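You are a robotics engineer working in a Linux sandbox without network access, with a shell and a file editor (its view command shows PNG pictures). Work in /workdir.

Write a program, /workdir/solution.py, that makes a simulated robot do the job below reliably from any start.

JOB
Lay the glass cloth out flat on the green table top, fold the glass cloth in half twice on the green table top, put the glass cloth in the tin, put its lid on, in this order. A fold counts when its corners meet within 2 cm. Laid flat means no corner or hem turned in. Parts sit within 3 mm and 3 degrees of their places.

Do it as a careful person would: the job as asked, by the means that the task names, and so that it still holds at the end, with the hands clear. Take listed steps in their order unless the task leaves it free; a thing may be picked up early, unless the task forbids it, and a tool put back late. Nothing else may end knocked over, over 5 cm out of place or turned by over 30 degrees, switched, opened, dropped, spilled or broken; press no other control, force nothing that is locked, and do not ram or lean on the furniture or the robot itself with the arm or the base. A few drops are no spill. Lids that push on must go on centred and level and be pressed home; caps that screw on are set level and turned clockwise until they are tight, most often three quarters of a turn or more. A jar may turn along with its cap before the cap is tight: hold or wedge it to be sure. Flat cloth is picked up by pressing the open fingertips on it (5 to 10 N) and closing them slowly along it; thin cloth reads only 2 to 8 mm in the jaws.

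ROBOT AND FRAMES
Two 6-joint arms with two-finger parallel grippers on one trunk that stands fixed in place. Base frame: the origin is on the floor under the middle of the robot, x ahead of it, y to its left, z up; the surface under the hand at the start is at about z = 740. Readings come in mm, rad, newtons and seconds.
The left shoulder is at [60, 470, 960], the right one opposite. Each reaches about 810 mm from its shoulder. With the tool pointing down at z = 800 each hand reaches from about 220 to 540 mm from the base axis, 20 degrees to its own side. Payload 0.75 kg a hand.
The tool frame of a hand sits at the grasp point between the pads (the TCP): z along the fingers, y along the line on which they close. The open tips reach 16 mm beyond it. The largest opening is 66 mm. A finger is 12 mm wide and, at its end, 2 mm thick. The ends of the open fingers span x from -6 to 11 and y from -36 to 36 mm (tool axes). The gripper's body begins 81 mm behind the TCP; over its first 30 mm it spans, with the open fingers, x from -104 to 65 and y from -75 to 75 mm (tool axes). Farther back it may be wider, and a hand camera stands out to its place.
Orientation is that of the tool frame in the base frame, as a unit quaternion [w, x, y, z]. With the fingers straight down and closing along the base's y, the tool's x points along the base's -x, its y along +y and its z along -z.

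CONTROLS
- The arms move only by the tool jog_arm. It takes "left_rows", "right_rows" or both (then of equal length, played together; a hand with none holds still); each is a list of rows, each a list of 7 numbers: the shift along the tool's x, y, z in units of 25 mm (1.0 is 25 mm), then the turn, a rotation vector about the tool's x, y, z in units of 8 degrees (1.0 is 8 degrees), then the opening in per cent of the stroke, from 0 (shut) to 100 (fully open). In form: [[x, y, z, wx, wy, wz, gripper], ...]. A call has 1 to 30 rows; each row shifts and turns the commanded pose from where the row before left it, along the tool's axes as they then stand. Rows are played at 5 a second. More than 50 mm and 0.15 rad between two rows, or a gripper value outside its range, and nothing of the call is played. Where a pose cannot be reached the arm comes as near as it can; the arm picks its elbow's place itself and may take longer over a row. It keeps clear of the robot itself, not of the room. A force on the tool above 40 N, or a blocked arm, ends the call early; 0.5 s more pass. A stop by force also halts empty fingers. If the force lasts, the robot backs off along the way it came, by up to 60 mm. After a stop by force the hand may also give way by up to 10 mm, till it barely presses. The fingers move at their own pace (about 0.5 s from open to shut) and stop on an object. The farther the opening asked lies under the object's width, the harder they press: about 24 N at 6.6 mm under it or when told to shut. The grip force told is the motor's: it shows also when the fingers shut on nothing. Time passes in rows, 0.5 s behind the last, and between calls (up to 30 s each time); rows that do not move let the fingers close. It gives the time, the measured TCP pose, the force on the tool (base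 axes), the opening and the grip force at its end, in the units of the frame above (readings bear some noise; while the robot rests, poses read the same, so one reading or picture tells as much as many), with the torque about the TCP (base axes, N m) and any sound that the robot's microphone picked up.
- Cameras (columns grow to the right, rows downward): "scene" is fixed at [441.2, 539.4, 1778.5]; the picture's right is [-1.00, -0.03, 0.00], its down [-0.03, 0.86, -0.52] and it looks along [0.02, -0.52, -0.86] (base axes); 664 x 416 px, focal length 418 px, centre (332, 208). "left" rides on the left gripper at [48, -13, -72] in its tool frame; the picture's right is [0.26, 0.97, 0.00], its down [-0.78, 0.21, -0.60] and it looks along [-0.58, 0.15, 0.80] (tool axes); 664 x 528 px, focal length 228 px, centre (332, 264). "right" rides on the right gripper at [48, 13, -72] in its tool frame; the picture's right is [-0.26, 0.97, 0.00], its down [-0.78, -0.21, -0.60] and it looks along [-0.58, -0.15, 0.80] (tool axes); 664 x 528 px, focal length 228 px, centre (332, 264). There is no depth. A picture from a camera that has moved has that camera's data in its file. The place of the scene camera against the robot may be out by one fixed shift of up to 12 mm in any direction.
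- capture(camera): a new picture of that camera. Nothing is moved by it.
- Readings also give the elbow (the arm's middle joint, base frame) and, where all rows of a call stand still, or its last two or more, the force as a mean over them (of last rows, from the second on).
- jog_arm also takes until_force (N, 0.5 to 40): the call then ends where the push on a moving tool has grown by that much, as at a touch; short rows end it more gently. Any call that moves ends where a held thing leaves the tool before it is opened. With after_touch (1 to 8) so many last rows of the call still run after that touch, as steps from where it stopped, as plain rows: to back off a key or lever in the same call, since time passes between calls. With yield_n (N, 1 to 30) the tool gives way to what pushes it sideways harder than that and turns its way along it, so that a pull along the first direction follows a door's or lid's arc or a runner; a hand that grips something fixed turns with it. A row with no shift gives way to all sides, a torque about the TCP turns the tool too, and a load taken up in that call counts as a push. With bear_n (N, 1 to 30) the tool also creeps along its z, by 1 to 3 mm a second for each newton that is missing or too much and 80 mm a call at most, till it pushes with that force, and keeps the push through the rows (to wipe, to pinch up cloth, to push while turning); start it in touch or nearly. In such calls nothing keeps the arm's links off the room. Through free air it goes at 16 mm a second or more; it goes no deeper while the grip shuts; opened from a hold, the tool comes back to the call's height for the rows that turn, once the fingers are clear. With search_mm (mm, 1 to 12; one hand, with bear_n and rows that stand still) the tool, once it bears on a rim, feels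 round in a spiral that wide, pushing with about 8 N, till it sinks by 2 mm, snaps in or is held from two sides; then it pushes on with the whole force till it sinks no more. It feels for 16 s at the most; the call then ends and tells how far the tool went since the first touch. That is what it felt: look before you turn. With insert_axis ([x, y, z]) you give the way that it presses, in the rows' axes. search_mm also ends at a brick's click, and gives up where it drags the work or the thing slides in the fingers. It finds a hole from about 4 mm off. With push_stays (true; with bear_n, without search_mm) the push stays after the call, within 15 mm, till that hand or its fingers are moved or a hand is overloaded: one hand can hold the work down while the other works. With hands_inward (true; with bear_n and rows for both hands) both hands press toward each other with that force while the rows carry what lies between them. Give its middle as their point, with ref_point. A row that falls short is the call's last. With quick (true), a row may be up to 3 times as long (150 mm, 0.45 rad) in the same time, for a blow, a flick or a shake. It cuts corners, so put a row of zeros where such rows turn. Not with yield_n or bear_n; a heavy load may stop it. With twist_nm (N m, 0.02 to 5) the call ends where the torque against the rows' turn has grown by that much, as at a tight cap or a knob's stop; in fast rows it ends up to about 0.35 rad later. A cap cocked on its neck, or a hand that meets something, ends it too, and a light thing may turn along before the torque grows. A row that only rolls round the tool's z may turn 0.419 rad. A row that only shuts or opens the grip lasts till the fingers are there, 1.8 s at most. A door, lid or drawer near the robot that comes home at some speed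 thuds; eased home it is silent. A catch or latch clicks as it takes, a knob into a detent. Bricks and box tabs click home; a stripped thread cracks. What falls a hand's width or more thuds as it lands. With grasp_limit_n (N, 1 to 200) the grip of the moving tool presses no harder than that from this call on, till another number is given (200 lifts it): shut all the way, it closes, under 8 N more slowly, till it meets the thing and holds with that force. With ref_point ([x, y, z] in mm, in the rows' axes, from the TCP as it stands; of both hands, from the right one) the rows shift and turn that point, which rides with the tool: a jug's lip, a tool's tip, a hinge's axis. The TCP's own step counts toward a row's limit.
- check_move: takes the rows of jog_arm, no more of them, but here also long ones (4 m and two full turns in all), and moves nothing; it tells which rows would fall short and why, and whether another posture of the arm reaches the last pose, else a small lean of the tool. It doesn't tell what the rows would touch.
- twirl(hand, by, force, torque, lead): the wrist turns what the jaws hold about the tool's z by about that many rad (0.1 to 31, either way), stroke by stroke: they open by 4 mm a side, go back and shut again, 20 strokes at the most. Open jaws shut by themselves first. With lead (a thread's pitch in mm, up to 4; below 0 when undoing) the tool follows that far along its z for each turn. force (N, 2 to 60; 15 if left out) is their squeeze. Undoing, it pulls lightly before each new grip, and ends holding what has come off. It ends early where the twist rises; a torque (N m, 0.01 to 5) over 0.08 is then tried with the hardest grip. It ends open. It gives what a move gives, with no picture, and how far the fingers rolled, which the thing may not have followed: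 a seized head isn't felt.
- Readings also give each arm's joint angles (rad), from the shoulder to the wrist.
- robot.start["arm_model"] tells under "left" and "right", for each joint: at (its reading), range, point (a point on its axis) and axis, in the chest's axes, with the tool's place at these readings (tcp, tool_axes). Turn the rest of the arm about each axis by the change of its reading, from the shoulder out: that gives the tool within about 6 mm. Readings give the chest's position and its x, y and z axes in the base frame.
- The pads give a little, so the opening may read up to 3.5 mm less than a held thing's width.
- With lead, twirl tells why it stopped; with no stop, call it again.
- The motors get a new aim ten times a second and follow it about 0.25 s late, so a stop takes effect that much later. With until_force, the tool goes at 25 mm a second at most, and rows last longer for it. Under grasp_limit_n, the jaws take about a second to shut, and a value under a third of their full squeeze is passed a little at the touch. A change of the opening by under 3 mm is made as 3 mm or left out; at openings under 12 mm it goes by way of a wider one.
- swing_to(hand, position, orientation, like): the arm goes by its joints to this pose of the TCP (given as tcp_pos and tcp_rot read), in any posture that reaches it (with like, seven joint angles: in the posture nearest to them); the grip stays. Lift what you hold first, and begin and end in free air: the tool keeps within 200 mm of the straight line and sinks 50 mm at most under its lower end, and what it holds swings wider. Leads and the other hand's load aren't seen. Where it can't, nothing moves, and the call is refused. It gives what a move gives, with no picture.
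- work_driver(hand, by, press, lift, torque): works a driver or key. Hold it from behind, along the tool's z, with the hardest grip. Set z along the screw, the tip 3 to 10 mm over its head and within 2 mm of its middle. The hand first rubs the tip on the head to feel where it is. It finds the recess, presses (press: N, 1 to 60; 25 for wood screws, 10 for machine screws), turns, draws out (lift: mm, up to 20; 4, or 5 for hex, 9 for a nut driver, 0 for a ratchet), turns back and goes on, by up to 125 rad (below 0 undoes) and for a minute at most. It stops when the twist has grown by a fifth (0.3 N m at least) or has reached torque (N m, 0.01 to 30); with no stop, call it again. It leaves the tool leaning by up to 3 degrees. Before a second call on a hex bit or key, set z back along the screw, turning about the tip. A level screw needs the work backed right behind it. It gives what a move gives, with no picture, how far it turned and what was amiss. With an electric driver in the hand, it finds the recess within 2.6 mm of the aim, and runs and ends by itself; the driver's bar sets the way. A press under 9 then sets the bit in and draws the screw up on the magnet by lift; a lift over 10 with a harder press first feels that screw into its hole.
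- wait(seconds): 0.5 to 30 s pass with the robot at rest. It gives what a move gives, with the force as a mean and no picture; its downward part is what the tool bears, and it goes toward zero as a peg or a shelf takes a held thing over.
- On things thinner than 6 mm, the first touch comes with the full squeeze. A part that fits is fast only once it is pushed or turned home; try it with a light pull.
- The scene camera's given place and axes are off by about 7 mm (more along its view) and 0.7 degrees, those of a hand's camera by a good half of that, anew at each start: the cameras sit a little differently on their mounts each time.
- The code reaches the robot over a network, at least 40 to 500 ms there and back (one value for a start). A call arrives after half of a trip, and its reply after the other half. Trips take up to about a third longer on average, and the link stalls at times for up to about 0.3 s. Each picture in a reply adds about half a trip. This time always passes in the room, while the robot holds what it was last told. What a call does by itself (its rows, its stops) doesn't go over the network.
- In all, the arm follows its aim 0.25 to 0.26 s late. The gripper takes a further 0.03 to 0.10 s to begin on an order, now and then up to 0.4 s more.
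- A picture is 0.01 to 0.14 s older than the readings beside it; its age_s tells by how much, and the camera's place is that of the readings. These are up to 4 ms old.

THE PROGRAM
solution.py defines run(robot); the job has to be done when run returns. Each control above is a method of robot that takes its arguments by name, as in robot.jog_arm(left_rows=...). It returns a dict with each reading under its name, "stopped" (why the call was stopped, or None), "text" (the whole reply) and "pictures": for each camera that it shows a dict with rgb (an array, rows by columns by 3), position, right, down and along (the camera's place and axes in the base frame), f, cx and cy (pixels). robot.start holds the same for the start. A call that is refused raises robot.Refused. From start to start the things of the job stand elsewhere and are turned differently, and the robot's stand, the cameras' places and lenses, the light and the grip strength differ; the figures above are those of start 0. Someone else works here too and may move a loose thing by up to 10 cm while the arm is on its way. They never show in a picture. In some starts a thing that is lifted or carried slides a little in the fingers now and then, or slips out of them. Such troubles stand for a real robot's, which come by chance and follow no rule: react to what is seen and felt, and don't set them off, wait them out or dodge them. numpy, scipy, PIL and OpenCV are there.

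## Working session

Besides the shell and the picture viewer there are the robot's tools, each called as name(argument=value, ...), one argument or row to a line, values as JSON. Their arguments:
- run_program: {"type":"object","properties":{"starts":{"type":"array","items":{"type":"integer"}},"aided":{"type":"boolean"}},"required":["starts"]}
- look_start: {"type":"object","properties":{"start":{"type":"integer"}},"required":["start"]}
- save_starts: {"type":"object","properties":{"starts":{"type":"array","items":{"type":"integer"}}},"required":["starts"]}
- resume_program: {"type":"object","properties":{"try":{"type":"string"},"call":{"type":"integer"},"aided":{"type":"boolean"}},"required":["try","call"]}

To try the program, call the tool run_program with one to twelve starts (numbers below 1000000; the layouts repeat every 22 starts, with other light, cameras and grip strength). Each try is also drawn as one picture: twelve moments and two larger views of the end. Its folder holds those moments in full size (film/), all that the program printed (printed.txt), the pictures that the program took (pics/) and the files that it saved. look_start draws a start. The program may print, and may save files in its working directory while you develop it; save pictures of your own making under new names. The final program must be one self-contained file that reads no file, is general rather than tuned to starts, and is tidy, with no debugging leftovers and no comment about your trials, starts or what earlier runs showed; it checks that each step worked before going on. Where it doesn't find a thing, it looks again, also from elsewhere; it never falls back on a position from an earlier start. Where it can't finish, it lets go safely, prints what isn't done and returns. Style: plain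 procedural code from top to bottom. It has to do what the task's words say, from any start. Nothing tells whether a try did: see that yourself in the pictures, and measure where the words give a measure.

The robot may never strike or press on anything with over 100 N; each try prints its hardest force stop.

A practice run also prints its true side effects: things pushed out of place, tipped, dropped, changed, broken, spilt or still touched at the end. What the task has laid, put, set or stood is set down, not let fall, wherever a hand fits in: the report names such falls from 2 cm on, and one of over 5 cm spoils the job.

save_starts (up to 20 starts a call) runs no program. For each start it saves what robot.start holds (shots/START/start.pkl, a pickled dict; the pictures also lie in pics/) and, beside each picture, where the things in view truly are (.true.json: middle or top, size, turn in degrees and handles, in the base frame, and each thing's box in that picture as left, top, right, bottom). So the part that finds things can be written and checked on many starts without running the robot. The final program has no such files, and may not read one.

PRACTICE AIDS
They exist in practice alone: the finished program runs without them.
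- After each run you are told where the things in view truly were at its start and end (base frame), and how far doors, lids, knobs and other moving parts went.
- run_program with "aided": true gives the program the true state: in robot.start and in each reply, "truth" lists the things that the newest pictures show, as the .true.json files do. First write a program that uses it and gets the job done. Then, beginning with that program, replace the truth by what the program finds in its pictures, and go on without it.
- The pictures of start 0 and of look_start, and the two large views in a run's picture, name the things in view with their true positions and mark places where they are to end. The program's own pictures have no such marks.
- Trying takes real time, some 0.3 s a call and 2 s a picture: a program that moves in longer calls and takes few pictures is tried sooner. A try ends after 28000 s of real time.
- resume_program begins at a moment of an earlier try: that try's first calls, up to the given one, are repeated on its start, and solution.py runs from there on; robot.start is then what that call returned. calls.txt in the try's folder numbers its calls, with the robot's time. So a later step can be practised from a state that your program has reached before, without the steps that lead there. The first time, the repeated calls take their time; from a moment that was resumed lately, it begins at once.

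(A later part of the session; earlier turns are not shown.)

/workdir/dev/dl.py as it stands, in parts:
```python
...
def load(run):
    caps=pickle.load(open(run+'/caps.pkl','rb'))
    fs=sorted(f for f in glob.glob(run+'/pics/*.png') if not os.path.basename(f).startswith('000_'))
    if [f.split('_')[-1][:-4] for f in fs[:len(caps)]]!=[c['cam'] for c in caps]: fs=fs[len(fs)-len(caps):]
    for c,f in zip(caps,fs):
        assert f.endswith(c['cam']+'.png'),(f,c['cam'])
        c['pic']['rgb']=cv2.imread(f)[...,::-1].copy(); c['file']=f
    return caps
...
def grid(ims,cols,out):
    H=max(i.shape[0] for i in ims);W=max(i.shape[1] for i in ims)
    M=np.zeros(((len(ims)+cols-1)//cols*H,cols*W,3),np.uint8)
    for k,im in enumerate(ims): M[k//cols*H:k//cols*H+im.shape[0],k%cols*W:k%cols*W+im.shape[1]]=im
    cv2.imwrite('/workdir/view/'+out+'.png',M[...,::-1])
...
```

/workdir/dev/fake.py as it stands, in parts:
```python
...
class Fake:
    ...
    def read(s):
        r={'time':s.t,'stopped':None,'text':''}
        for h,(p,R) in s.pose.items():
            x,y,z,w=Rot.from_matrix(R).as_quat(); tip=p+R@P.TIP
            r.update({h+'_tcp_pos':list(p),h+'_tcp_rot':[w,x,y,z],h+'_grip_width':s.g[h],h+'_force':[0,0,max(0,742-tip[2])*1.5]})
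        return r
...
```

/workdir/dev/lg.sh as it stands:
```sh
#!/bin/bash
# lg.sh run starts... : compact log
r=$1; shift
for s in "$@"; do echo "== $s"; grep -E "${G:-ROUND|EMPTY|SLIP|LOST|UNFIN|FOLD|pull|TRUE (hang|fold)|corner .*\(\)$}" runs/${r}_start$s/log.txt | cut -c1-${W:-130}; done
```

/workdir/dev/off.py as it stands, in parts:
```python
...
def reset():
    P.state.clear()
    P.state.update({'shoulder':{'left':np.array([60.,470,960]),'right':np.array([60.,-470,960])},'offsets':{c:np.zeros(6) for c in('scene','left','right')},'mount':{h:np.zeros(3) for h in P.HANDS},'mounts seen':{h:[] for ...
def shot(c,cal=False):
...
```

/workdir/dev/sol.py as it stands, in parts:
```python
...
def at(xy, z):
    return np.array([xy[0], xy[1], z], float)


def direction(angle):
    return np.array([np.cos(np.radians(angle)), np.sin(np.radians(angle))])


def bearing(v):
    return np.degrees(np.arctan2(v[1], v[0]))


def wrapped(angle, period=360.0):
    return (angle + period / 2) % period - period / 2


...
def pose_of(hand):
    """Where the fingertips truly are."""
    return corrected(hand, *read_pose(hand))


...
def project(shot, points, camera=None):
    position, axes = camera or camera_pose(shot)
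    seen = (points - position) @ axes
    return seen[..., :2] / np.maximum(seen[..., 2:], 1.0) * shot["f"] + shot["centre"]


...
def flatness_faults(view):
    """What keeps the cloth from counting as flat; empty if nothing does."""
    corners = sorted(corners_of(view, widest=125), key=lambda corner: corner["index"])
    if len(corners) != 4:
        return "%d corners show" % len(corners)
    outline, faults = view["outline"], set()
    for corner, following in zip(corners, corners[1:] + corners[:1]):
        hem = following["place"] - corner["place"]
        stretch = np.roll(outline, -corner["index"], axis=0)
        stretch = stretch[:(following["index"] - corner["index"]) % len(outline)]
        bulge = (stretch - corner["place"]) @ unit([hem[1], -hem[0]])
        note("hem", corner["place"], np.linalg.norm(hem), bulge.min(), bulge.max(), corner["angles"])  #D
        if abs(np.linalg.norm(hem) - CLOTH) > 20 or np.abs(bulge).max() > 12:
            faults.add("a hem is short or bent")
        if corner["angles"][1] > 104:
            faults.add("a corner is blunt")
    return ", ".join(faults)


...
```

View /workdir/view/a.png

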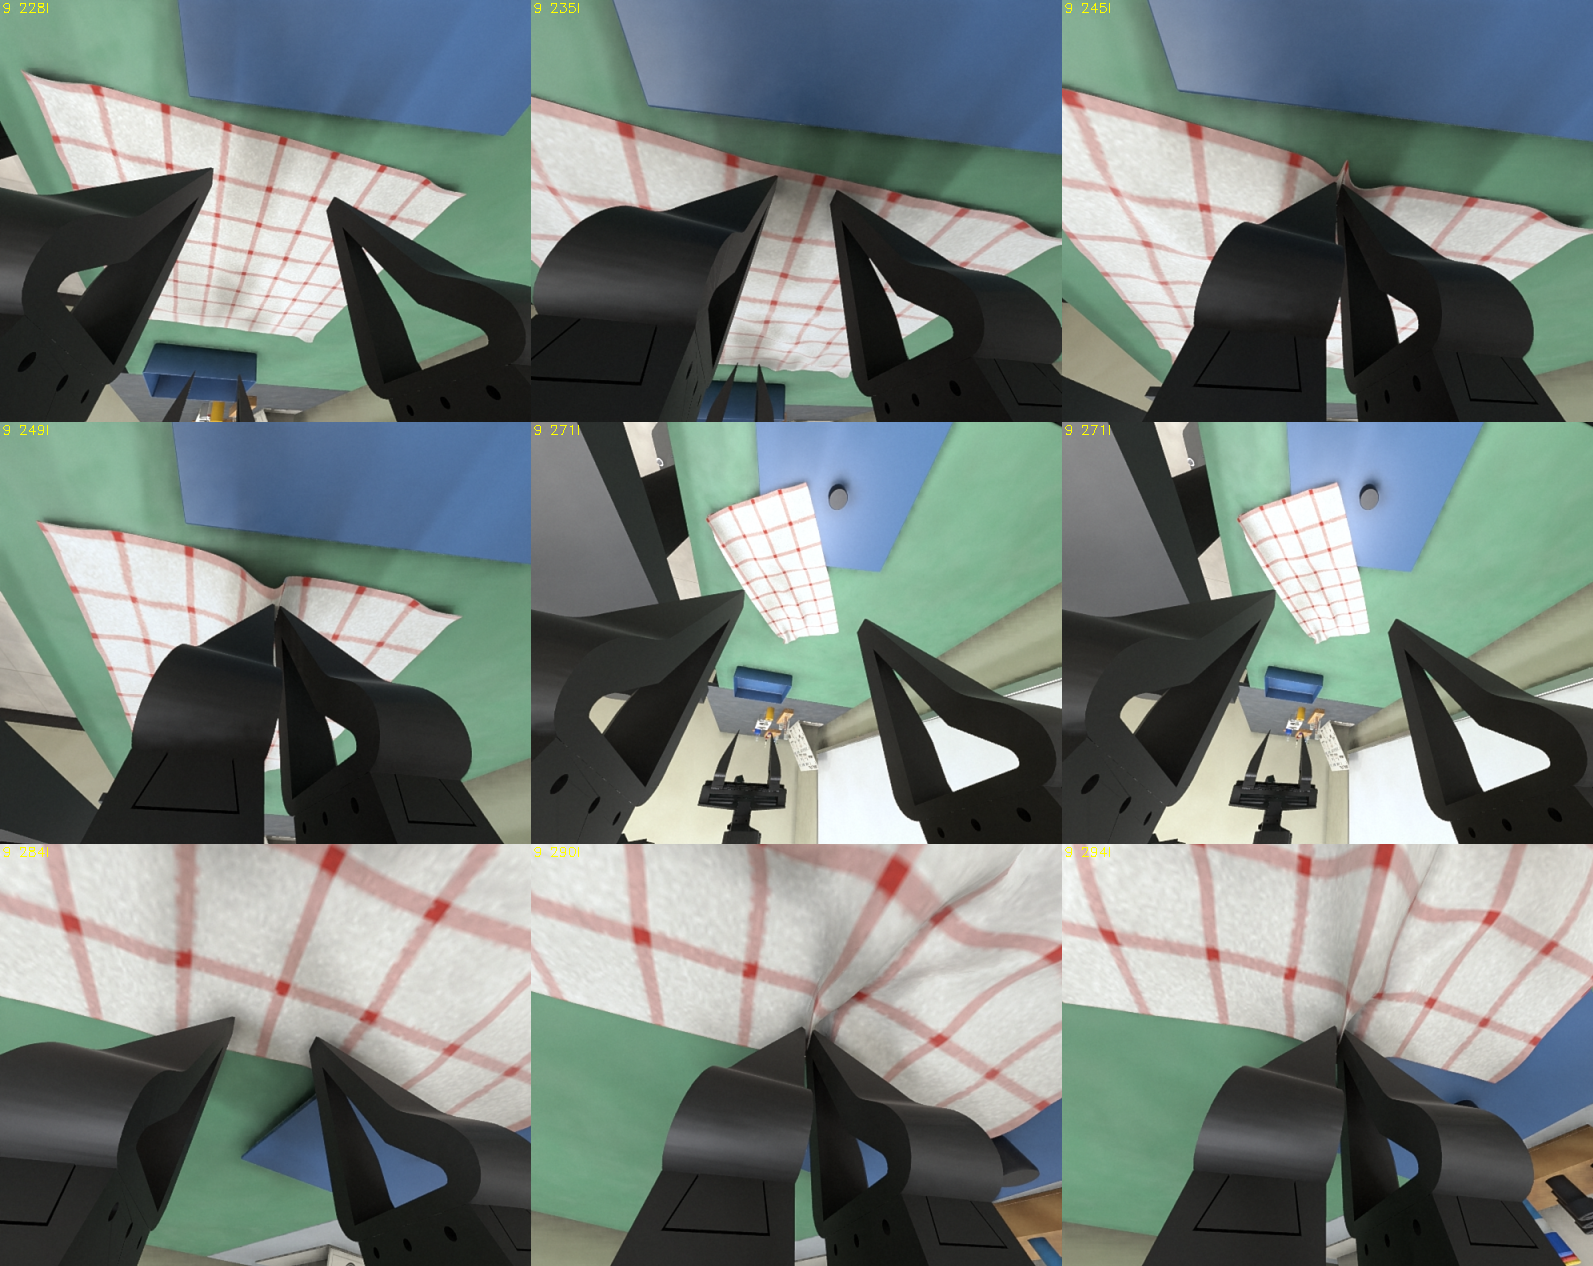

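```bash
cd /workdir; python3 - <<'E'
import sys; sys.path.insert(0,'dev')
import dl
for r in ('014','015','016','017'):
    caps=dl.load('runs/%s_start9'%r)
    print(r,[(round(c['read']['time']),c['cam'][0],round(c['read'].get(c['cam']+'_grip_width',0))) for c in caps if c['cam']!='right'])
    print(open('runs/%s_start9/printed.txt'%r).read()[:1200])
E
grep -E "TRUE|landing|pressed" runs/022_start9/log.txt | cut -c1-200 | head -40; cat /tmp/fl2.py | head -60
```

```text
014 [(263, 's', 0), (267, 'l', 66), (274, 'l', 40), (280, 'l', 2), (284, 'l', 2), (284, 's', 0)]
RESULT {'left': ('scoop', 40, 12, 5, 8, 1), 'right': ('fin', 60, 14, 12, 0, 12)} left 1.9 [860. 747.] right 4.3 [834. 828.]

015 [(263, 's', 0), (266, 'l', 66), (273, 'l', 59), (288, 'l', 7), (292, 'l', 2), (292, 's', 0)]
RESULT {'left': ('scoop', 60, 22, 10, 5, 12), 'right': ('scoop', 40, 10, 8, 15, 8)} left 2.4 [876. 868.] right 2.2 [871. 859.]

016 [(263, 's', 0), (267, 'l', 66), (275, 'l', 45), (277, 'l', 5), (281, 'l', 4), (281, 's', 0)]
RESULT {'left': ('fin', 44, 12, 20, 0, 1), 'right': ('scoop', 60, 15, 8, 25, 12)} left 4.3 [834. 823.] right 1.9 [868. 741.]

017 [(263, 's', 0), (267, 'l', 66), (274, 'l', 66), (286, 'l', 5), (290, 'l', 3), (290, 's', 0)]
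RESULT {'left': ('fin', 66, 5, 6, 0, 14), 'right': ('scoop', 30, 6, 8, 8, 6)} left 3.1 [848. 835.] right 1.9 [863. 741.]

233.4 landing left=[-1.57 2.19 3.8] right=[-3.8 -1.84 2.98]
235.3 pressed left=([2.59 1.10 3.7] 14.2) right=([-2.04 0.95 1.69] 17.2)
249.2 TRUE tent open 0.82 top 802.0 ((264 83 744) (290 -262 751) (578 -251 745) (559 101 750))
255.8 TRUE fold hang open 0.11 top 949.0 ((412 243 776) (571 -53 796) (594 -46 776) (424 254 771))
265.7 TRUE fold1 open 0.52 top 765.0 ((374 227 754) (539 -55 741) (582 -56 742) (397 242 757))
271.0 TRUE survey open 0.52 top 765.0 ((374 227 754) (539 -55 741) (582 -56 742) (397 242 757))
282.5 landing left=[-0.31 0.71 4.6] right=[0.93 1.86 6.7]
284.4 pressed left=([3.6 1.48 4.3] 14.8) right=([1.95 8.5 6.6] 10.6)
294.1 TRUE tent open 0.47 top 787.0 ((384 209 755) (532 -38 741) (576 -27 742) (413 218 757))
300.7 TRUE fold hang open 0.07 top 944.0 ((234 48 764) (234 36 777) (240 77 768) (232 82 791))
310.7 TRUE fold2 open 0.28 top 756.0 ((272 45 746) (293 34 744) (294 79 741) (289 75 749))
316.9 TRUE survey open 0.28 top 756.0 ((272 45 746) (293 34 744) (294 79 741) (289 75 749))
324.5 TRUE tin (410.0 -480.0 765.0) -90.0 tilt 0
333.6 landing right=[1.63 0.32 5.9]
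335.5 pressed right=([-2.62 4.9 5.5] 11.6)
346.1 TRUE pad hang open 0.12 top 1031.0 ((324 12 1001) (331 -2 997) (303 117 778) (351 19 986))
353.5 TRUE over tin open 0.12 top 1046.0 ((460 -573 1026) (467 -587 1022) (464 -470 778) (482 -566 1005))
359.4 TRUE in tin held open 0.23 top 809.0 ((331 -412 749) (346 -419 745) (421 -395 745) (346 -401 750))
364.4 TRUE tin open 0.27 top 797.0 ((318 -407 745) (346 -432 745) (423 -396 745) (327 -381 750))
373.6 TRUE tin lid (445.0 239.0 757.0) -80.0 tilt 0
386.1 TRUE tin lid (348.0 3.0 757.0) -89.0 tilt 0
392.5 TRUE tin (410.0 -480.0 765.0) -90.0 tilt 0
396.7 TRUE tin lid (348.0 3.0 757.0) -89.0 tilt 0
401.7 TRUE tin lid (347.0 3.0 757.0) -89.0 tilt 0
411.9 TRUE tin lid (410.0 -481.0 807.0) -174.0 tilt 0
411.9 TRUE tin (410.0 -480.0 765.0) -90.0 tilt 0
414.8 TRUE tin lid (414.0 -479.0 807.0) -174.0 tilt 0
414.8 TRUE tin (410.0 -480.0 765.0) -90.0 tilt 0
416.8 TRUE tin lid (414.0 -479.0 807.0) -174.0 tilt 0
416.8 TRUE tin (410.0 -480.0 765.0) -90.0 tilt 0
421.7 TRUE tin lid (408.0 -479.0 807.0) -174.0 tilt 0
421.7 TRUE tin (410.0 -480.0 765.0) -90.0 tilt 0
import sys; sys.path.insert(0,'/workdir/dev')
from off import *
def fit(outline):
    (cx,cy),(w,h),ang=cv2.minAreaRect(outline.astype(np.float32)); ang=P.wrapped(ang,90)
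    idx=[np.argmax(outline@P.direction(ang+t)) for t in (135,225,315,45)]; lines=[]; bends=[]
    for i,j in zip(idx,idx[1:]+idx[:1]):
        s=np.roll(outline,-i,0)[:(j-i)%len(outline)]; s=s[len(s)//7:-(len(s)//7)]
        if len(s)<20: return None
        m=s.mean(0); n=np.linalg.svd(s-m,full_matrices=False)[2][1]; lines.append(np.r_[n,n@m]); bends.append(np.abs((s-m)@n).max())
    C=np.array([np.linalg.solve([a[:2],b[:2]],[a[2],b[2]]) for a,b in zip(lines[-1:]+lines[:-1],lines)])
    return C,bends
for f in ('/tmp/sv_a.pkl','/tmp/sv_b.pkl'):
  for run,tm,t,v,st in pickle.load(open(f,'rb')):
    if t['lies_open']<.88: continue
    C,bends=fit(v['outline']); oc=np.array(t['own_corners'])
    defi=[-cv2.pointPolygonTest(v['outline'].astype(np.float32),tuple(map(float,c)),True) for c in C]
    k=[np.argmin(P.distance(oc[:,:2],c)) for c in C]
    print('%-4s %3.0f open %.2f top %d area %.2f'%(run[9:],tm,t['lies_open'],t['top_z'],v['area']/346**2),'sides',P.distance(C,np.roll(C,-1,0)).round().astype(int),'bend %2.0f'%max(bends),'def',np.round(defi).astype(int),'true',[(int(P.distance(oc[j,:2],c)),int(oc[j,2]-740)) for j,c in zip(k,C)])
```

```bash
cd /workdir; cat > /tmp/ru.py <<'E'
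import sys; sys.path.insert(0,'/workdir/dev')
from off import *
CHECK=43.6
def redness(shot,points):
    px=P.project(shot,points)[...,::-1]-0.5
    co=np.moveaxis(px,-1,0)
    r,g=(P.map_coordinates(shot['smooth'][...,k],co,order=1) for k in (0,1))
    cl=P.map_coordinates(cv2.erode(shot['white'].astype(np.uint8),np.ones((3,3))),co,order=0)>0
    return np.where(cl,np.log((r+6)/(g+6)),np.nan)
def stripe_offset(shot,place,along,lo,hi,band=(-10,45),z=742.):
    s=np.arange(lo,hi,0.5); a=P.direction(along); n=P.direction(along-90)
    pts=np.array([[P.at(place+u*a+v*n,z) for u in s] for v in np.arange(*band,2.)])
    red=redness(shot,pts)
    import warnings
    with warnings.catch_warnings():
        warnings.simplefilter('ignore')
        red=red-np.nanmedian(red,axis=1,keepdims=True)
    red=np.nan_to_num(red).clip(-.1,.4)
    offs=np.arange(-CHECK/2,CHECK/2,0.25)
    comb=np.exp(-(P.wrapped(s-offs[:,None],CHECK)/3.5)**2)
    sc=comb@red.sum(0)
    return offs[np.argmax(sc)],red
ims=[]
for run in ('022','023'):
    reset(); caps=dl.load('/workdir/runs/%s_start9'%run)
    for c in caps:
        if c['cam']=='scene' or c['read']['time']>(295 if run=='022' else 999): continue
        g=c['read'][c['cam']+'_grip_width']; s=shot(c,True); h=c['cam']
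        tip,R=P.pose_of(h)
        if tip[2]>760: continue
        al=P.bearing(R[:,1]); 
        toward=np.array([425,-80.]) if c['read']['time']<260 or run=='023' else np.array([408,70.])
        # along so that cloth is on the right hand side
        if P.direction(al-90)@(toward-tip[:2])<0: al+=180
        sg=np.sign(P.direction(al)[0])
        if g>20:
            o,red=stripe_offset(s,tip[:2],al,-66,66); print(run,round(c['read']['time']),h,'open z%.0f'%tip[2],'stripe (far +) %.1f'%(sg*o))
        else:
            a,r1=stripe_offset(s,tip[:2]-13*P.direction(al),al,30,100); b,r2=stripe_offset(s,tip[:2]+13*P.direction(al),al,-100,-30)
            print(run,round(c['read']['time']),h,'shut z%.0f'%tip[2],'mean %.1f'%(sg*(a+b)/2),'h %.1f'%(13+(b-a)/2)); red=np.hstack([r2,r1])
        ims.append(cv2.resize(np.dstack([((red+.1)*500).astype(np.uint8)]*3),None,fx=1,fy=4))
dl.grid(ims,4,'a')
E
python3 /tmp/ru.py
```

```text
022 235 left open z744 stripe (far +) 5.7
022 235 right open z742 stripe (far +) 5.1
022 245 left shut z745 mean 4.1 h 13.1
022 245 right shut z743 mean 4.7 h 14.4
022 284 left open z744 stripe (far +) 2.9
022 284 right open z747 stripe (far +) 8.8
022 290 left shut z744 mean 1.1 h 11.6
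022 290 right shut z747 mean 5.1 h 12.5
023 233 left open z744 stripe (far +) 2.2
023 233 right open z742 stripe (far +) 0.8
023 240 left shut z744 mean 2.7 h 14.2
023 240 right shut z742 mean 2.2 h 15.9
023 263 left open z743 stripe (far +) -0.8
023 263 right open z742 stripe (far +) -18.9
023 271 left shut z744 mean -3.7 h 21.4
023 271 right shut z742 mean 8.7 h 10.4
023 293 left open z744 stripe (far +) -2.1
023 293 right open z744 stripe (far +) -5.4
023 297 left shut z744 mean 0.6 h 29.9
023 297 right shut z743 mean -0.4 h 2.5
023 319 left open z745 stripe (far +) -3.8
023 319 right open z744 stripe (far +) 0.3
023 327 left shut z745 mean -14.8 h 15.0
023 327 right shut z743 mean 9.1 h 22.5
```

```bash
cd /workdir; G="ROUND|EMPTY|SLIP|LOST|UNFIN|pull|TRUE survey| lay " W=125 bash dev/lg.sh 013 0 1 2 3 4 5 7 9 13 16 18 20 | sed 's/a hem is short or bent/H/; s/a corner is blunt/B/; s/TRUE survey //' | cut -c1-110
```

```text
== 0
 25.2 open 0.24 top 806.0 ((417 -138 741) (398 -264 741) (547 -149 771) (539 -61 741))
 25.2 ROUND 0 area 0.24 H, B
 25.2 pull right [391.4 -133.4] [326.4 -20.8]
 51.1 open 0.27 top 801.0 ((293 -12 743) (327 -198 741) (468 -86 751) (447 8 742))
 53.0 open 0.27 top 801.0 ((293 -12 743) (327 -198 741) (468 -86 751) (447 8 742))
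 53.0 ROUND 1 area 0.27 6 corners show
 78.7 lay 680 254.0
 94.8 open 0.95 top 758.0 ((230 83 744) (245 -246 743) (597 -242 749) (561 109 742))
 94.8 ROUND 2 area 1.00 H
115.7 lay 244.0 615
132.9 open 0.98 top 754.0 ((281 108 741) (273 -236 744) (624 -247 748) (622 101 741))
132.9 ROUND 3 area 1.04 B
154.0 lay 680 254.0
171.0 open 0.98 top 752.0 ((238 85 742) (247 -267 741) (597 -254 751) (580 94 741))
171.0 ROUND 4 area 1.04 
205.7 open 0.49 top 764.0 ((334 103 744) (362 -250 741) (413 -260 741) (412 92 741))
211.2 open 0.49 top 764.0 ((334 103 744) (362 -250 741) (413 -260 741) (412 92 741))
== 1
 26.2 open 0.22 top 823.0 ((381 41 741) (388 -84 741) (502 -14 804) (493 113 742))
 26.2 ROUND 0 area 0.23 H, B
 26.2 pull left [366.8 28.1] [301.8 140.7]
 52.5 open 0.29 top 794.0 ((251 119 741) (329 -37 741) (420 38 794) (398 184 741))
 55.1 open 0.29 top 794.0 ((251 119 741) (329 -37 741) (420 38 794) (398 184 741))
 55.1 ROUND 1 area 0.30 H, B
 85.0 lay 700 254.0
103.7 open 0.98 top 760.0 ((239 183 749) (224 -152 741) (571 -176 741) (584 177 742))
103.7 ROUND 2 area 1.03 H, B
127.8 lay 245.0 615
148.1 open 0.98 top 752.0 ((280 179 741) (276 -166 742) (623 -175 744) (625 169 741))
148.1 ROUND 3 area 1.03 B
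172.4 lay 245.0 615
195.9 open 0.97 top 756.0 ((275 171 741) (281 -174 742) (619 -172 741) (618 169 742))
195.9 ROUND 4 area 1.01 B
219.9 lay 244.0 615
238.7 open 0.99 top 752.0 ((274 158 741) (268 -187 741) (614 -204 745) (628 151 743))
238.7 ROUND 5 area 1.05 B
254.5 LOST left stopped in row 4 (left hand): the held thing left the tool; the commanded pose is now the meas
254.5 LOST right stopped in row 4 (left hand): the held thing left the tool; the commanded pose is now the mea
254.5 SLIPPED
254.5 lay 244.0 615
273.6 open 0.39 top 774.0 ((329 7 741) (367 -207 741) (635 -171 751) (379 -122 743))
276.4 open 0.39 top 774.0 ((329 7 741) (367 -207 741) (635 -171 751) (379 -122 743))
276.4 ROUND 6 area 0.40 3 corners show
296.8 EMPTY (right)
313.2 lay 680 254.0
330.3 LOST left None [308.8 279.1 1026.9] [426.0 184.3 1025.2] time: 330.3
330.3 LOST right None [428.8 -213.7 1023.7] [425.7 -189.0 1027.7] time: 330.3
330.3 open 0.38 top 775.0 ((336 92 741) (321 -74 742) (574 -110 741) (333 -66 741))
330.3 ROUND 7 area 0.38 2 corners show
358.5 LOST left stopped in row 1 (left hand): the held thing left the tool; the commanded pose is now the meas
358.5 LOST right stopped in row 1 (left hand): the held thing left the tool; the commanded pose is now the mea
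358.5 SLIPPED
358.5 lay 680 254.0
372.7 UNFINISHED the cloth does not come to lie flat
377.4 open 0.34 top 780.0 ((453 -121 745) (290 -69 745) (519 -26 751) (511 8 741))
== 2
 29.8 open 0.30 top 793.0 ((417 82 752) (364 -34 741) (557 -22 741) (584 106 742))
 29.8 ROUND 0 area 0.31 H, B
 29.8 pull right [365.2 -31.3] [300.2 -143.9]
 57.8 open 0.51 top 785.0 ((370 60 758) (276 -156 741) (550 -29 741) (536 108 742))
 61.0 open 0.51 top 785.0 ((370 60 758) (276 -156 741) (550 -29 741) (536 108 742))
 61.0 ROUND 1 area 0.53 H, B
 93.1 lay 700 255.0
115.9 open 0.86 top 763.0 ((269 131 754) (257 -161 741) (600 -109 747) (459 191 741))
115.9 ROUND 2 area 0.91 H, B
135.2 EMPTY (right)
157.1 lay 244.0 615
177.3 open 0.93 top 756.0 ((369 194 741) (273 -131 742) (611 -193 747) (619 105 741))
177.3 ROUND 3 area 0.98 3 corners show
206.8 lay 700 254.0
227.2 open 0.96 top 754.0 ((237 159 741) (256 -191 745) (604 -138 748) (516 160 741))
227.2 ROUND 4 area 1.02 3 corners show
247.8 EMPTY (left)
264.4 EMPTY (left)
292.1 open 0.97 top 754.0 ((230 148 741) (252 -197 750) (596 -148 748) (508 154 741))
292.1 ROUND 5 area 1.02 3 corners show
314.9 EMPTY (left)
331.2 EMPTY (left)
358.8 open 0.94 top 755.0 ((210 106 741) (253 -214 754) (592 -156 748) (485 142 741))
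358.8 ROUND 6 area 1.00 5 corners show
367.3 open 0.94 top 755.0 ((210 106 741) (253 -214 754) (592 -156 748) (485 142 741))
367.3 ROUND 7 area 1.00 H, B
367.3 pull right [250.0 -208.9] [272.5 -80.8]
397.4 UNFINISHED the cloth does not come to lie flat
400.6 open 0.83 top 771.0 ((204 108 716) (261 -105 766) (561 -177 747) (482 133 741))
== 3
 33.7 open 0.25 top 803.0 ((389 -28 741) (388 -174 741) (515 -68 741) (428 49 741))
 33.7 ROUND 0 area 0.24 6 corners show
 33.7 pull left [373.7 -28.7] [308.7 83.8]
 56.4 open 0.30 top 791.0 ((282 107 741) (314 -108 741) (469 -14 741) (357 138 741))
 58.7 open 0.30 top 791.0 ((282 107 741) (314 -108 741) (469 -14 741) (357 138 741))
 58.7 ROUND 1 area 0.30 7 corners show
 84.3 lay 700 254.0
101.6 open 0.91 top 757.0 ((256 147 741) (250 -189 741) (585 -186 747) (565 165 742))
101.6 ROUND 2 area 0.96 
123.7 lay 244.0 615
139.6 open 0.98 top 755.0 ((290 165 741) (276 -173 744) (624 -173 750) (612 171 751))
139.6 ROUND 3 area 1.03 B, H
163.8 lay 700 254.0
179.7 open 0.98 top 754.0 ((260 166 741) (249 -170 751) (598 -166 750) (584 182 750))
179.7 ROUND 4 area 1.03 B
200.9 lay 244.0 615
219.6 open 0.99 top 752.0 ((277 168 741) (279 -184 749) (626 -178 747) (621 158 752))
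219.6 ROUND 5 area 1.04 B, H
242.5 lay 700 254.0
262.9 open 0.98 top 753.0 ((248 165 747) (247 -171 753) (594 -188 747) (597 160 751))
262.9 ROUND 6 area 1.03 B
282.5 lay 244.0 615
297.8 open 0.99 top 761.0 ((266 168 741) (286 -181 755) (621 -165 761) (618 172 752))
297.8 ROUND 7 area 1.03 
328.9 open 0.52 top 761.0 ((403 198 743) (419 -143 741) (440 -170 749) (435 179 748))
340.0 EMPTY (left)
366.1 open 0.27 top 778.0 ((335 -7 741) (312 -102 741) (397 -58 746) (427 -24 741))
== 4
 36.9 open 0.28 top 798.0 ((419 7 741) (373 -97 741) (569 -58 741) (543 69 741))
 36.9 ROUND 0 area 0.29 H, B
 36.9 pull left [382.1 4.9] [317.1 117.5]
 69.6 open 0.39 top 789.0 ((271 119 748) (319 -82 741) (530 -13 741) (536 120 741))
 74.0 open 0.39 top 789.0 ((271 119 748) (319 -82 741) (530 -13 741) (536 120 741))
 74.0 ROUND 1 area 0.40 H, B
100.4 EMPTY (right)
129.0 lay 700 254.0
150.3 open 0.98 top 755.0 ((227 161 755) (253 -175 741) (597 -157 746) (568 193 741))
150.3 ROUND 2 area 1.04 H, B
180.7 lay 244.0 615
206.2 open 0.97 top 755.0 ((279 185 749) (297 -131 741) (618 -157 751) (630 165 743))
206.2 ROUND 3 area 1.03 H, B
243.4 lay 700 254.0
274.1 open 0.97 top 757.0 ((246 146 754) (276 -156 741) (591 -194 750) (592 151 741))
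274.1 ROUND 4 area 1.04 3 corners show
309.8 lay 244.0 615
330.3 open 0.98 top 752.0 ((267 166 752) (303 -151 741) (620 -170 752) (614 169 741))
330.3 ROUND 5 area 1.04 3 corners show
359.4 lay 244.0 615
380.3 open 0.96 top 755.0 ((276 174 752) (301 -141 741) (622 -169 750) (621 160 741))
380.3 ROUND 6 area 1.03 3 corners show
409.9 lay 244.0 615
432.1 open 0.98 top 753.0 ((267 172 753) (298 -141 741) (624 -164 746) (605 187 741))
432.1 ROUND 7 area 1.04 3 corners show
470.3 lay 700 254.0
492.8 UNFINISHED the cloth does not come to lie flat
499.7 open 0.98 top 755.0 ((242 -170 742) (557 -167 741) (601 155 748) (247 165 745))
544.8 open 0.55 top 760.0 ((380 -165 750) (421 -140 741) (439 183 747) (380 138 742))
555.0 open 0.55 top 760.0 ((380 -165 750) (421 -140 741) (439 183 747) (380 138 742))
== 5
 27.9 open 0.27 top 806.0 ((491 125 741) (473 -9 741) (636 42 741) (656 188 741))
 27.9 ROUND 0 area 0.26 7 corners show
 27.9 pull right [478.1 -13.5] [413.1 -126.0]
 55.4 open 0.37 top 786.0 ((449 58 743) (408 -155 741) (604 5 741) (571 142 741))
 57.6 open 0.37 top 786.0 ((449 58 743) (408 -155 741) (604 5 741) (571 142 741))
 57.6 ROUND 1 area 0.38 3 corners show
 80.3 lay 700 254.0
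102.6 open 0.94 top 766.0 ((194 177 733) (282 -122 766) (579 -121 752) (536 224 741))
102.6 ROUND 2 area 1.02 H, B
121.3 lay 244.0 615
137.2 open 0.96 top 758.0 ((316 208 741) (284 -133 745) (627 -133 749) (625 198 741))
137.2 ROUND 3 area 1.03 H, B
156.1 lay 244.0 615
171.1 open 0.98 top 757.0 ((263 216 741) (279 -137 744) (620 -125 741) (613 196 743))
171.1 ROUND 4 area 1.04 H, B
198.4 lay 700 254.0
216.2 open 0.99 top 753.0 ((245 196 749) (248 -155 742) (597 -153 741) (598 190 742))
216.2 ROUND 5 area 1.06 B
240.7 lay 244.0 615
262.4 open 0.98 top 752.0 ((260 207 750) (277 -138 743) (629 -123 741) (610 220 741))
262.4 ROUND 6 area 1.05 
293.9 open 0.52 top 763.0 ((402 228 741) (422 -127 741) (437 -137 741) (431 209 741))
322.6 open 0.31 top 781.0 ((293 -35 741) (234 -108 741) (435 -78 741) (397 -11 752))
== 7
 17.7 open 0.26 top 818.0 ((440 112 741) (407 -23 741) (622 29 759) (642 150 741))
 17.7 ROUND 0 area 0.26 H, B
 17.7 pull right [409.6 -22.6] [310.0 -106.2]
 46.4 open 0.60 top 778.0 ((350 79 741) (289 -110 751) (605 -19 741) (648 143 742))
 46.4 ROUND 1 area 0.63 5 corners show
 80.0 lay 700 254.0
100.7 open 0.92 top 765.0 ((238 212 745) (260 -124 744) (592 -140 741) (570 213 742))
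100.7 ROUND 2 area 0.98 H
130.3 lay 245.0 615
152.0 open 0.97 top 762.0 ((286 220 741) (296 -125 741) (626 -143 741) (632 207 743))
152.0 ROUND 3 area 1.02 H, B
183.8 lay 700 255.0
208.5 open 0.99 top 754.0 ((246 202 741) (237 -144 744) (578 -168 741) (596 186 744))
208.5 ROUND 4 area 1.03 H
235.9 lay 244.0 615
257.7 open 0.98 top 752.0 ((271 204 741) (286 -144 746) (632 -131 741) (619 208 741))
257.7 ROUND 5 area 1.03 B
289.4 lay 700 254.0
310.8 open 1.00 top 749.0 ((253 222 741) (236 -129 746) (588 -147 741) (603 198 745))
310.8 ROUND 6 area 1.05 B
341.2 lay 244.0 615
360.2 open 0.99 top 750.0 ((268 205 741) (273 -146 746) (623 -141 741) (622 202 750))
360.2 ROUND 7 area 1.04 
402.5 open 0.50 top 755.0 ((427 214 745) (424 -142 741) (435 -141 741) (433 212 751))
442.6 open 0.33 top 783.0 ((333 -41 741) (188 -91 736) (439 -83 741) (388 -34 741))
== 9
 31.4 open 0.24 top 801.0 ((386 -132 741) (399 -252 741) (546 -132 741) (444 -41 741))
 31.4 ROUND 0 area 0.23 5 corners show
 31.4 pull right [360.3 -120.0] [295.3 -7.4]
 63.3 open 0.34 top 788.0 ((273 11 741) (325 -197 741) (544 -117 741) (400 22 741))
 66.6 open 0.34 top 788.0 ((273 11 741) (325 -197 741) (544 -117 741) (400 22 741))
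 66.6 ROUND 1 area 0.35 6 corners show
 96.8 lay 680 254.0
118.4 open 0.88 top 767.0 ((203 80 746) (237 -222 744) (555 -220 752) (514 123 741))
118.4 ROUND 2 area 0.94 5 corners show
148.1 lay 244.0 615
167.8 open 0.97 top 753.0 ((279 99 741) (282 -245 749) (628 -254 752) (624 94 749))
167.8 ROUND 3 area 1.04 
200.1 lay 700 254.0
220.1 open 1.00 top 751.0 ((246 92 744) (252 -254 751) (606 -254 748) (595 99 750))
220.1 ROUND 4 area 1.05 
261.4 open 0.50 top 754.0 ((428 94 745) (437 -258 741) (441 -260 748) (432 93 753))
299.2 open 0.30 top 779.0 ((290 -66 741) (366 -119 741) (406 -105 744) (426 -6 741))
== 13
 24.4 open 0.21 top 813.0 ((351 -31 741) (344 -169 741) (473 -56 813) (391 36 741))
 24.4 ROUND 0 area 0.22 3 corners show
 24.4 pull left [323.8 -36.2] [301.2 91.8]
 48.2 open 0.26 top 809.0 ((292 109 741) (301 -116 741) (400 11 809) (377 125 741))
 50.3 open 0.26 top 809.0 ((292 109 741) (301 -116 741) (400 11 809) (377 125 741))
 50.3 ROUND 1 area 0.28 B, H
 75.2 lay 700 254.0
 97.8 open 0.97 top 755.0 ((219 170 741) (223 -179 748) (568 -184 741) (559 168 741))
 97.8 ROUND 2 area 1.03 
123.1 lay 245.0 615
142.3 open 0.97 top 759.0 ((298 148 741) (282 -198 750) (627 -204 741) (624 138 744))
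142.3 ROUND 3 area 1.03 B
162.9 LOST left stopped in row 1 (left hand): the held thing left the tool; the commanded pose is now the meas
162.9 LOST right stopped in row 1 (left hand): the held thing left the tool; the commanded pose is now the mea
162.9 SLIPPED
162.9 lay 700 255.0
183.7 open 0.37 top 770.0 ((528 -196 741) (250 -183 747) (481 -233 741) (468 -69 742))
185.9 open 0.37 top 770.0 ((528 -196 741) (250 -183 747) (481 -233 741) (468 -69 742))
185.9 ROUND 4 area 0.38 B, H
207.5 lay 700 254.0
229.9 open 0.34 top 781.0 ((418 -5 754) (206 -56 693) (428 90 741) (348 108 757))
232.3 open 0.34 top 781.0 ((418 -5 754) (206 -56 693) (428 90 741) (348 108 757))
232.3 ROUND 5 area 0.35 8 corners show
238.4 open 0.34 top 781.0 ((418 -5 754) (206 -56 693) (428 90 741) (348 108 757))
238.4 ROUND 6 area 0.36 8 corners show
244.4 open 0.34 top 781.0 ((418 -5 754) (206 -56 693) (428 90 741) (348 108 757))
244.4 ROUND 7 area 0.35 6 corners show
247.6 UNFINISHED the cloth does not come to lie flat
250.6 open 0.34 top 781.0 ((418 -5 754) (206 -56 693) (428 90 741) (348 108 757))
== 16
 37.2 open 0.25 top 800.0 ((448 174 742) (485 44 741) (581 172 741) (506 286 741))
 37.2 ROUND 0 area 0.25 3 corners show
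 37.2 pull left [420.4 166.0] [298.2 210.5]
 71.9 open 0.31 top 794.0 ((271 212 741) (368 61 741) (564 196 741) (384 301 741))
 76.1 open 0.31 top 794.0 ((271 212 741) (368 61 741) (564 196 741) (384 301 741))
 76.1 ROUND 1 area 0.31 5 corners show
117.7 lay 660 254.0
139.0 open 0.97 top 754.0 ((231 311 741) (245 -31 745) (599 -13 747) (570 341 742))
139.0 ROUND 2 area 1.01 
174.6 lay 520 254.0
201.8 open 0.69 top 760.0 ((240 305 744) (256 -27 759) (467 -48 743) (510 304 742))
201.8 ROUND 3 area 0.72 B, H
238.2 lay 520 254.0
265.4 open 0.74 top 765.0 ((243 302 741) (243 -26 765) (492 -51 746) (515 301 742))
265.4 ROUND 4 area 0.77 B, H
291.2 EMPTY (left)
320.1 lay 520 254.0
339.8 open 0.69 top 759.0 ((246 306 744) (242 -43 751) (452 -66 750) (515 280 741))
339.8 ROUND 5 area 0.71 H
376.3 lay 520 254.0
395.5 open 0.67 top 770.0 ((246 312 745) (250 -33 752) (462 -56 746) (512 294 741))
395.5 ROUND 6 area 0.70 H
432.2 lay 660 254.0
455.1 open 0.99 top 751.0 ((231 283 743) (244 -66 750) (597 -56 746) (585 296 741))
455.1 ROUND 7 area 1.03 
481.5 EMPTY (right)
521.0 open 0.53 top 773.0 ((354 320 743) (378 -31 741) (441 -36 746) (438 319 742))
530.9 open 0.53 top 773.0 ((354 320 743) (378 -31 741) (441 -36 746) (438 319 742))
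== 18
 26.0 open 0.20 top 803.0 ((440 -131 741) (388 -242 741) (537 -203 795) (559 -79 741))
 26.0 ROUND 0 area 0.20 5 corners show
 26.0 pull right [400.9 -138.6] [335.9 -26.0]
 53.7 open 0.22 top 795.0 ((335 11 741) (287 -103 741) (445 -95 792) (513 7 741))
 56.0 open 0.22 top 795.0 ((335 11 741) (287 -103 741) (445 -95 792) (513 7 741))
 56.0 ROUND 1 area 0.22 5 corners show
 56.0 pull left [334.0 12.2] [311.4 140.2]
 84.8 open 0.24 top 793.0 ((322 157 742) (215 42 741) (373 15 793) (474 81 741))
 87.0 open 0.24 top 793.0 ((322 157 742) (215 42 741) (373 15 793) (474 81 741))
 87.0 ROUND 2 area 0.24 6 corners show
 87.0 pull right [212.0 32.1] [277.0 -80.5]
 94.2 LOST right None [212.5 58.0 814.5] [210.2 68.3 766.9] time: 94.2
 95.0 LOST right None [208.8 63.3 810.1] [207.5 78.8 766.9] time: 95.0
 95.8 LOST right None [208.8 63.6 810.1] [207.3 79.1 749.9] time: 95.8
 96.6 LOST right None [208.8 63.8 810.1] [207.3 79.1 744.5] time: 96.6
 97.4 LOST right None [208.7 63.9 810.1] [207.3 79.1 739.0] time: 97.4
 98.2 LOST right None [208.7 64.0 810.1] [207.3 79.1 733.6] time: 98.2
101.0 EMPTY (right)
103.2 LOST right None [204.2 68.9 831.6] [211.1 74.2 766.9] time: 103.2
104.0 LOST right None [203.9 68.9 822.3] [217.9 79.1 767.0] time: 104.0
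104.8 LOST right None [204.0 69.3 821.8] [218.0 79.1 750.0] time: 104.8
105.6 LOST right None [204.0 69.4 821.8] [218.0 79.1 744.5] time: 105.6
106.4 LOST right None [204.5 69.4 821.7] [218.0 79.1 739.0] time: 106.4
107.2 LOST right None [204.5 69.5 821.7] [218.0 79.2 733.5] time: 107.2
110.7 EMPTY (right)
112.8 LOST right None [210.7 77.0 816.3] [212.0 79.7 767.0] time: 112.8
113.6 LOST right None [210.3 77.7 816.2] [213.2 82.3 767.0] time: 113.6
114.4 LOST right None [210.3 77.7 816.1] [213.3 82.4 749.9] time: 114.4
115.2 LOST right None [210.2 77.7 816.0] [213.3 82.4 744.4] time: 115.2
116.0 LOST right None [210.2 77.6 815.9] [213.3 82.4 738.9] time: 116.0
116.8 LOST right None [210.1 77.6 815.9] [213.3 82.4 733.4] time: 116.8
123.4 LOST right None [211.7 76.6 800.6] [213.1 82.1 848.0] time: 123.4
128.6 open 0.24 top 793.0 ((322 157 742) (215 42 741) (373 15 793) (474 81 741))
128.6 ROUND 3 area 0.24 6 corners show
128.6 pull right [216.7 41.0] [281.7 -71.6]
156.4 open 0.22 top 807.0 ((263 97 751) (273 -82 741) (384 -1 787) (445 107 741))
156.4 ROUND 4 area 0.22 H
172.0 LOST left stopped in row 1 (left hand): the force on the tool passed its limit at 40 N (the readings are
172.0 LOST right stopped in row 1 (left hand): the force on the tool passed its limit at 40 N (the readings ar
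173.3 EMPTY (left)
182.5 EMPTY (left)
198.3 lay 620 255.0
225.2 LOST left None [336.3 141.3 1068.2] [427.3 101.8 1026.1] time: 225.2
225.2 LOST right None [432.5 -270.9 1032.1] [427.2 -270.7 1032.7] time: 225.2
225.2 open 0.57 top 766.0 ((352 -73 759) (248 -185 741) (564 -149 748) (539 23 741))
225.2 ROUND 5 area 0.61 18 corners show
225.2 pull right [250.9 -190.0] [273.5 -62.0]
248.4 open 0.52 top 784.0 ((355 -73 750) (293 -42 784) (564 -150 748) (539 23 741))
248.4 ROUND 6 area 0.54 17 corners show
267.6 lay 660 254.0
285.7 open 0.83 top 767.0 ((555 129 742) (556 -207 742) (268 -210 763) (315 15 742))
285.7 ROUND 7 area 0.89 6 corners show
299.8 EMPTY (left)
308.9 EMPTY (left)
311.5 LOST left None [562.8 85.5 805.1] [551.3 77.0 760.9] time: 311.5
322.4 lay 244.0 615
336.8 UNFINISHED the cloth does not come to lie flat
340.8 open 0.91 top 767.0 ((643 49 741) (627 -261 749) (277 -240 741) (304 113 743))
373.2 open 0.51 top 772.0 ((430 89 753) (411 -223 741) (330 -242 741) (292 102 741))
379.0 open 0.51 top 772.0 ((430 89 753) (411 -223 741) (330 -242 741) (292 102 741))
== 20
 47.6 open 0.23 top 810.0 ((398 12 741) (363 -104 741) (519 -50 801) (559 58 741))
 47.6 ROUND 0 area 0.24 6 corners show
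 47.6 pull left [389.8 13.0] [367.3 141.0]
 81.5 open 0.32 top 800.0 ((345 165 743) (319 -42 741) (476 24 793) (491 140 741))
 85.2 open 0.32 top 800.0 ((345 165 743) (319 -42 741) (476 24 793) (491 140 741))
 85.2 ROUND 1 area 0.34 5 corners show
115.8 lay 700 255.0
137.7 open 0.78 top 780.0 ((246 142 746) (257 -137 741) (518 -101 741) (579 147 742))
137.7 ROUND 2 area 0.82 5 corners show
160.2 lay 244.0 615
182.3 open 0.89 top 766.0 ((272 152 745) (275 -170 747) (572 -91 741) (618 164 741))
182.3 ROUND 3 area 0.94 3 corners show
212.7 lay 700 254.0
235.3 open 0.99 top 752.0 ((248 208 744) (216 -146 743) (561 -177 752) (599 164 741))
235.3 ROUND 4 area 1.05 B
255.7 EMPTY (right)
272.9 EMPTY (right)
300.8 open 0.97 top 756.0 ((244 211 750) (207 -130 743) (554 -172 752) (587 174 741))
300.8 ROUND 5 area 1.04 5 corners show
300.8 pull left [249.0 213.6] [271.5 85.6]
328.5 open 0.84 top 777.0 ((243 110 754) (203 -126 743) (550 -166 752) (560 183 741))
328.5 ROUND 6 area 0.89 5 corners show
361.2 lay 244.0 615
389.2 open 0.97 top 756.0 ((274 165 748) (303 -188 743) (631 -158 754) (627 175 743))
389.2 ROUND 7 area 1.02 B
412.5 EMPTY (right)
429.4 EMPTY (right)
461.5 UNFINISHED the cloth does not come to lie flat
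467.6 open 0.97 top 755.0 ((277 165 750) (289 -176 743) (634 -159 754) (623 180 743))
490.6 EMPTY (right)
507.9 EMPTY (right)
536.1 open 0.95 top 756.0 ((294 195 747) (285 -158 743) (633 -145 754) (614 195 742))
539.8 open 0.95 top 756.0 ((294 195 747) (285 -158 743) (633 -145 754) (614 195 742))
543.8 open 0.95 top 756.0 ((294 195 747) (285 -158 743) (633 -145 754) (614 195 742))
```

```bash
cd /workdir; for s in 0 3 5 7 9 16; do echo == $s; awk '/ROUND/{buf=""} {buf=buf"\n"$0} END{print buf}' runs/013_start$s/log.txt | grep -E "TRUE|landing|pressed|EMPTY|edge" | cut -c1-150 | head -9; done; grep -n "def fold_along" -A32 dev/parts_v1/p6.py
```

```text
== 0
175.1 edge left [409.8 88.8] [409.5 88.7]
175.1 edge right [428.0 -259.8] [428.2 -264.8]
178.8 landing left=[0.46 0.05 17.0] right=[0.01 -0.36 13.8]
180.3 pressed left=([3.3 -2.96 2.58] 1.78) right=([4.9 1.67 1.87] 4.2)
181.7 pressed left=([4.0 -3.8 2.39] 8.3) right=([6.2 2.13 1.89] 9.6)
188.4 TRUE fold hang open 0.26 top 959.0 ((430 93 803) (456 -248 801) (494 -256 798) (485 87 807))
201.8 TRUE rel open 0.49 top 764.0 ((334 103 744) (362 -250 741) (413 -260 741) (412 92 741))
205.7 TRUE survey open 0.49 top 764.0 ((334 103 744) (362 -250 741) (413 -260 741) (412 92 741))
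208.7 edge left [426.3 -84.3] [433.9 -84.6]
== 3
300.4 edge left [442.1 163.7] [441.6 172.7]
300.4 edge right [453.3 -169.8] [454.1 -179.7]
304.2 landing left=[-0.59 -0.81 14.6] right=[0.20 0.13 14.1]
305.7 pressed left=([4.3 -0.30 3.8] 6.6) right=([2.11 1.98 4.6] 9.1)
317.4 TRUE fold hang open 0.09 top 956.0 ((492 193 804) (474 -151 780) (502 -171 780) (507 175 781))
326.4 TRUE rel open 0.52 top 761.0 ((403 198 743) (419 -143 741) (440 -170 749) (435 179 748))
328.9 TRUE survey open 0.52 top 761.0 ((403 198 743) (419 -143 741) (440 -170 749) (435 179 748))
331.8 edge left [436.2 3.6] [442.4 3.6]
331.8 edge right [255.5 -2.71] [258.9 -2.13]
== 5
264.9 edge left [431.3 216.3] [431.7 225.3]
264.9 edge right [451.5 -129.1] [451.5 -135.5]
268.5 landing left=[-0.85 -1.73 13.4] right=[0.69 -0.08 14.8]
270.0 pressed left=([5.4 -2.98 3.8] 4.8) right=([-0.42 6.8 0.02] 3.1)
271.4 pressed left=([6.2 -3.7 3.9] 13.3) right=([0.66 7.8 -0.12] 7.1)
282.5 TRUE fold hang open 0.09 top 958.0 ((477 220 798) (488 -128 784) (494 -142 781) (483 202 778))
291.5 TRUE rel open 0.52 top 763.0 ((402 228 741) (422 -127 741) (437 -137 741) (431 209 741))
293.9 TRUE survey open 0.52 top 763.0 ((402 228 741) (422 -127 741) (437 -137 741) (431 209 741))
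297.2 edge left [433.0 39.2] [440.8 39.2]
== 7
364.2 edge left [449.4 198.5] [449.4 206.8]
364.2 edge right [447.9 -143.7] [446.8 -152.2]
369.4 landing left=[1.01 0.24 12.6] right=[0.87 -0.65 16.1]
371.3 pressed left=([3.8 -3.1 2.94] 7.5) right=([2.75 3.5 1.88] 3.2)
373.1 pressed left=([4.0 -3.2 2.95] 7.8) right=([3.3 3.9 1.78] 7.5)
386.7 TRUE fold hang open 0.08 top 961.0 ((474 206 776) (463 -143 787) (466 -144 784) (477 208 776))
398.4 TRUE rel open 0.50 top 755.0 ((427 214 745) (424 -142 741) (435 -141 741) (433 212 751))
402.5 TRUE survey open 0.50 top 755.0 ((427 214 745) (424 -142 741) (435 -141 741) (433 212 751))
407.2 edge left [436.0 32.3] [438.9 32.5]
== 9
224.3 edge left [420.0 91.1] [418.9 97.0]
224.3 edge right [426.3 -253.8] [425.9 -258.1]
229.4 landing left=[0.30 -0.41 12.6] right=[0.15 1.76 11.3]
231.3 pressed left=([5.3 -1.58 3.9] 8.3) right=([4.3 3.1 2.44] 6.6)
245.6 TRUE fold hang open 0.07 top 957.0 ((455 95 782) (451 -250 781) (467 -256 777) (484 94 783))
257.5 TRUE rel open 0.50 top 754.0 ((428 94 745) (437 -258 741) (441 -260 748) (432 93 753))
261.4 TRUE survey open 0.50 top 754.0 ((428 94 745) (437 -258 741) (441 -260 748) (432 93 753))
265.8 edge left [438.1 -84.8] [444.0 -83.1]
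265.8 edge right [260.0 -86.9] [263.4 -87.0]
== 16
462.2 edge left [411.9 292.7] [411.9 291.9]
462.2 edge right [417.4 -52.5] [417.5 -58.9]
467.9 landing left=[0.64 -0.76 24.7] right=[-1.88 -0.17 14.6]
469.8 pressed left=([4.3 -4.0 12.3] -0.04) right=([-1.85 6.8 1.70] 5.0)
471.6 pressed left=([4.6 -3.8 8.4] -0.21) right=([-1.75 6.9 1.80] 5.5)
473.4 pressed left=([3.8 -3.4 4.5] 0.01) right=([-1.65 6.9 1.80] 5.6)
475.1 pressed left=([4.0 -3.4 0.76] -0.22) right=([-1.45 7.0 1.80] 5.4)
481.5 EMPTY (right)
482.9 edge right [417.5 -58.9] [413.3 -41.2]grep: dev/parts_v1/p6.py: No such file or directory
```

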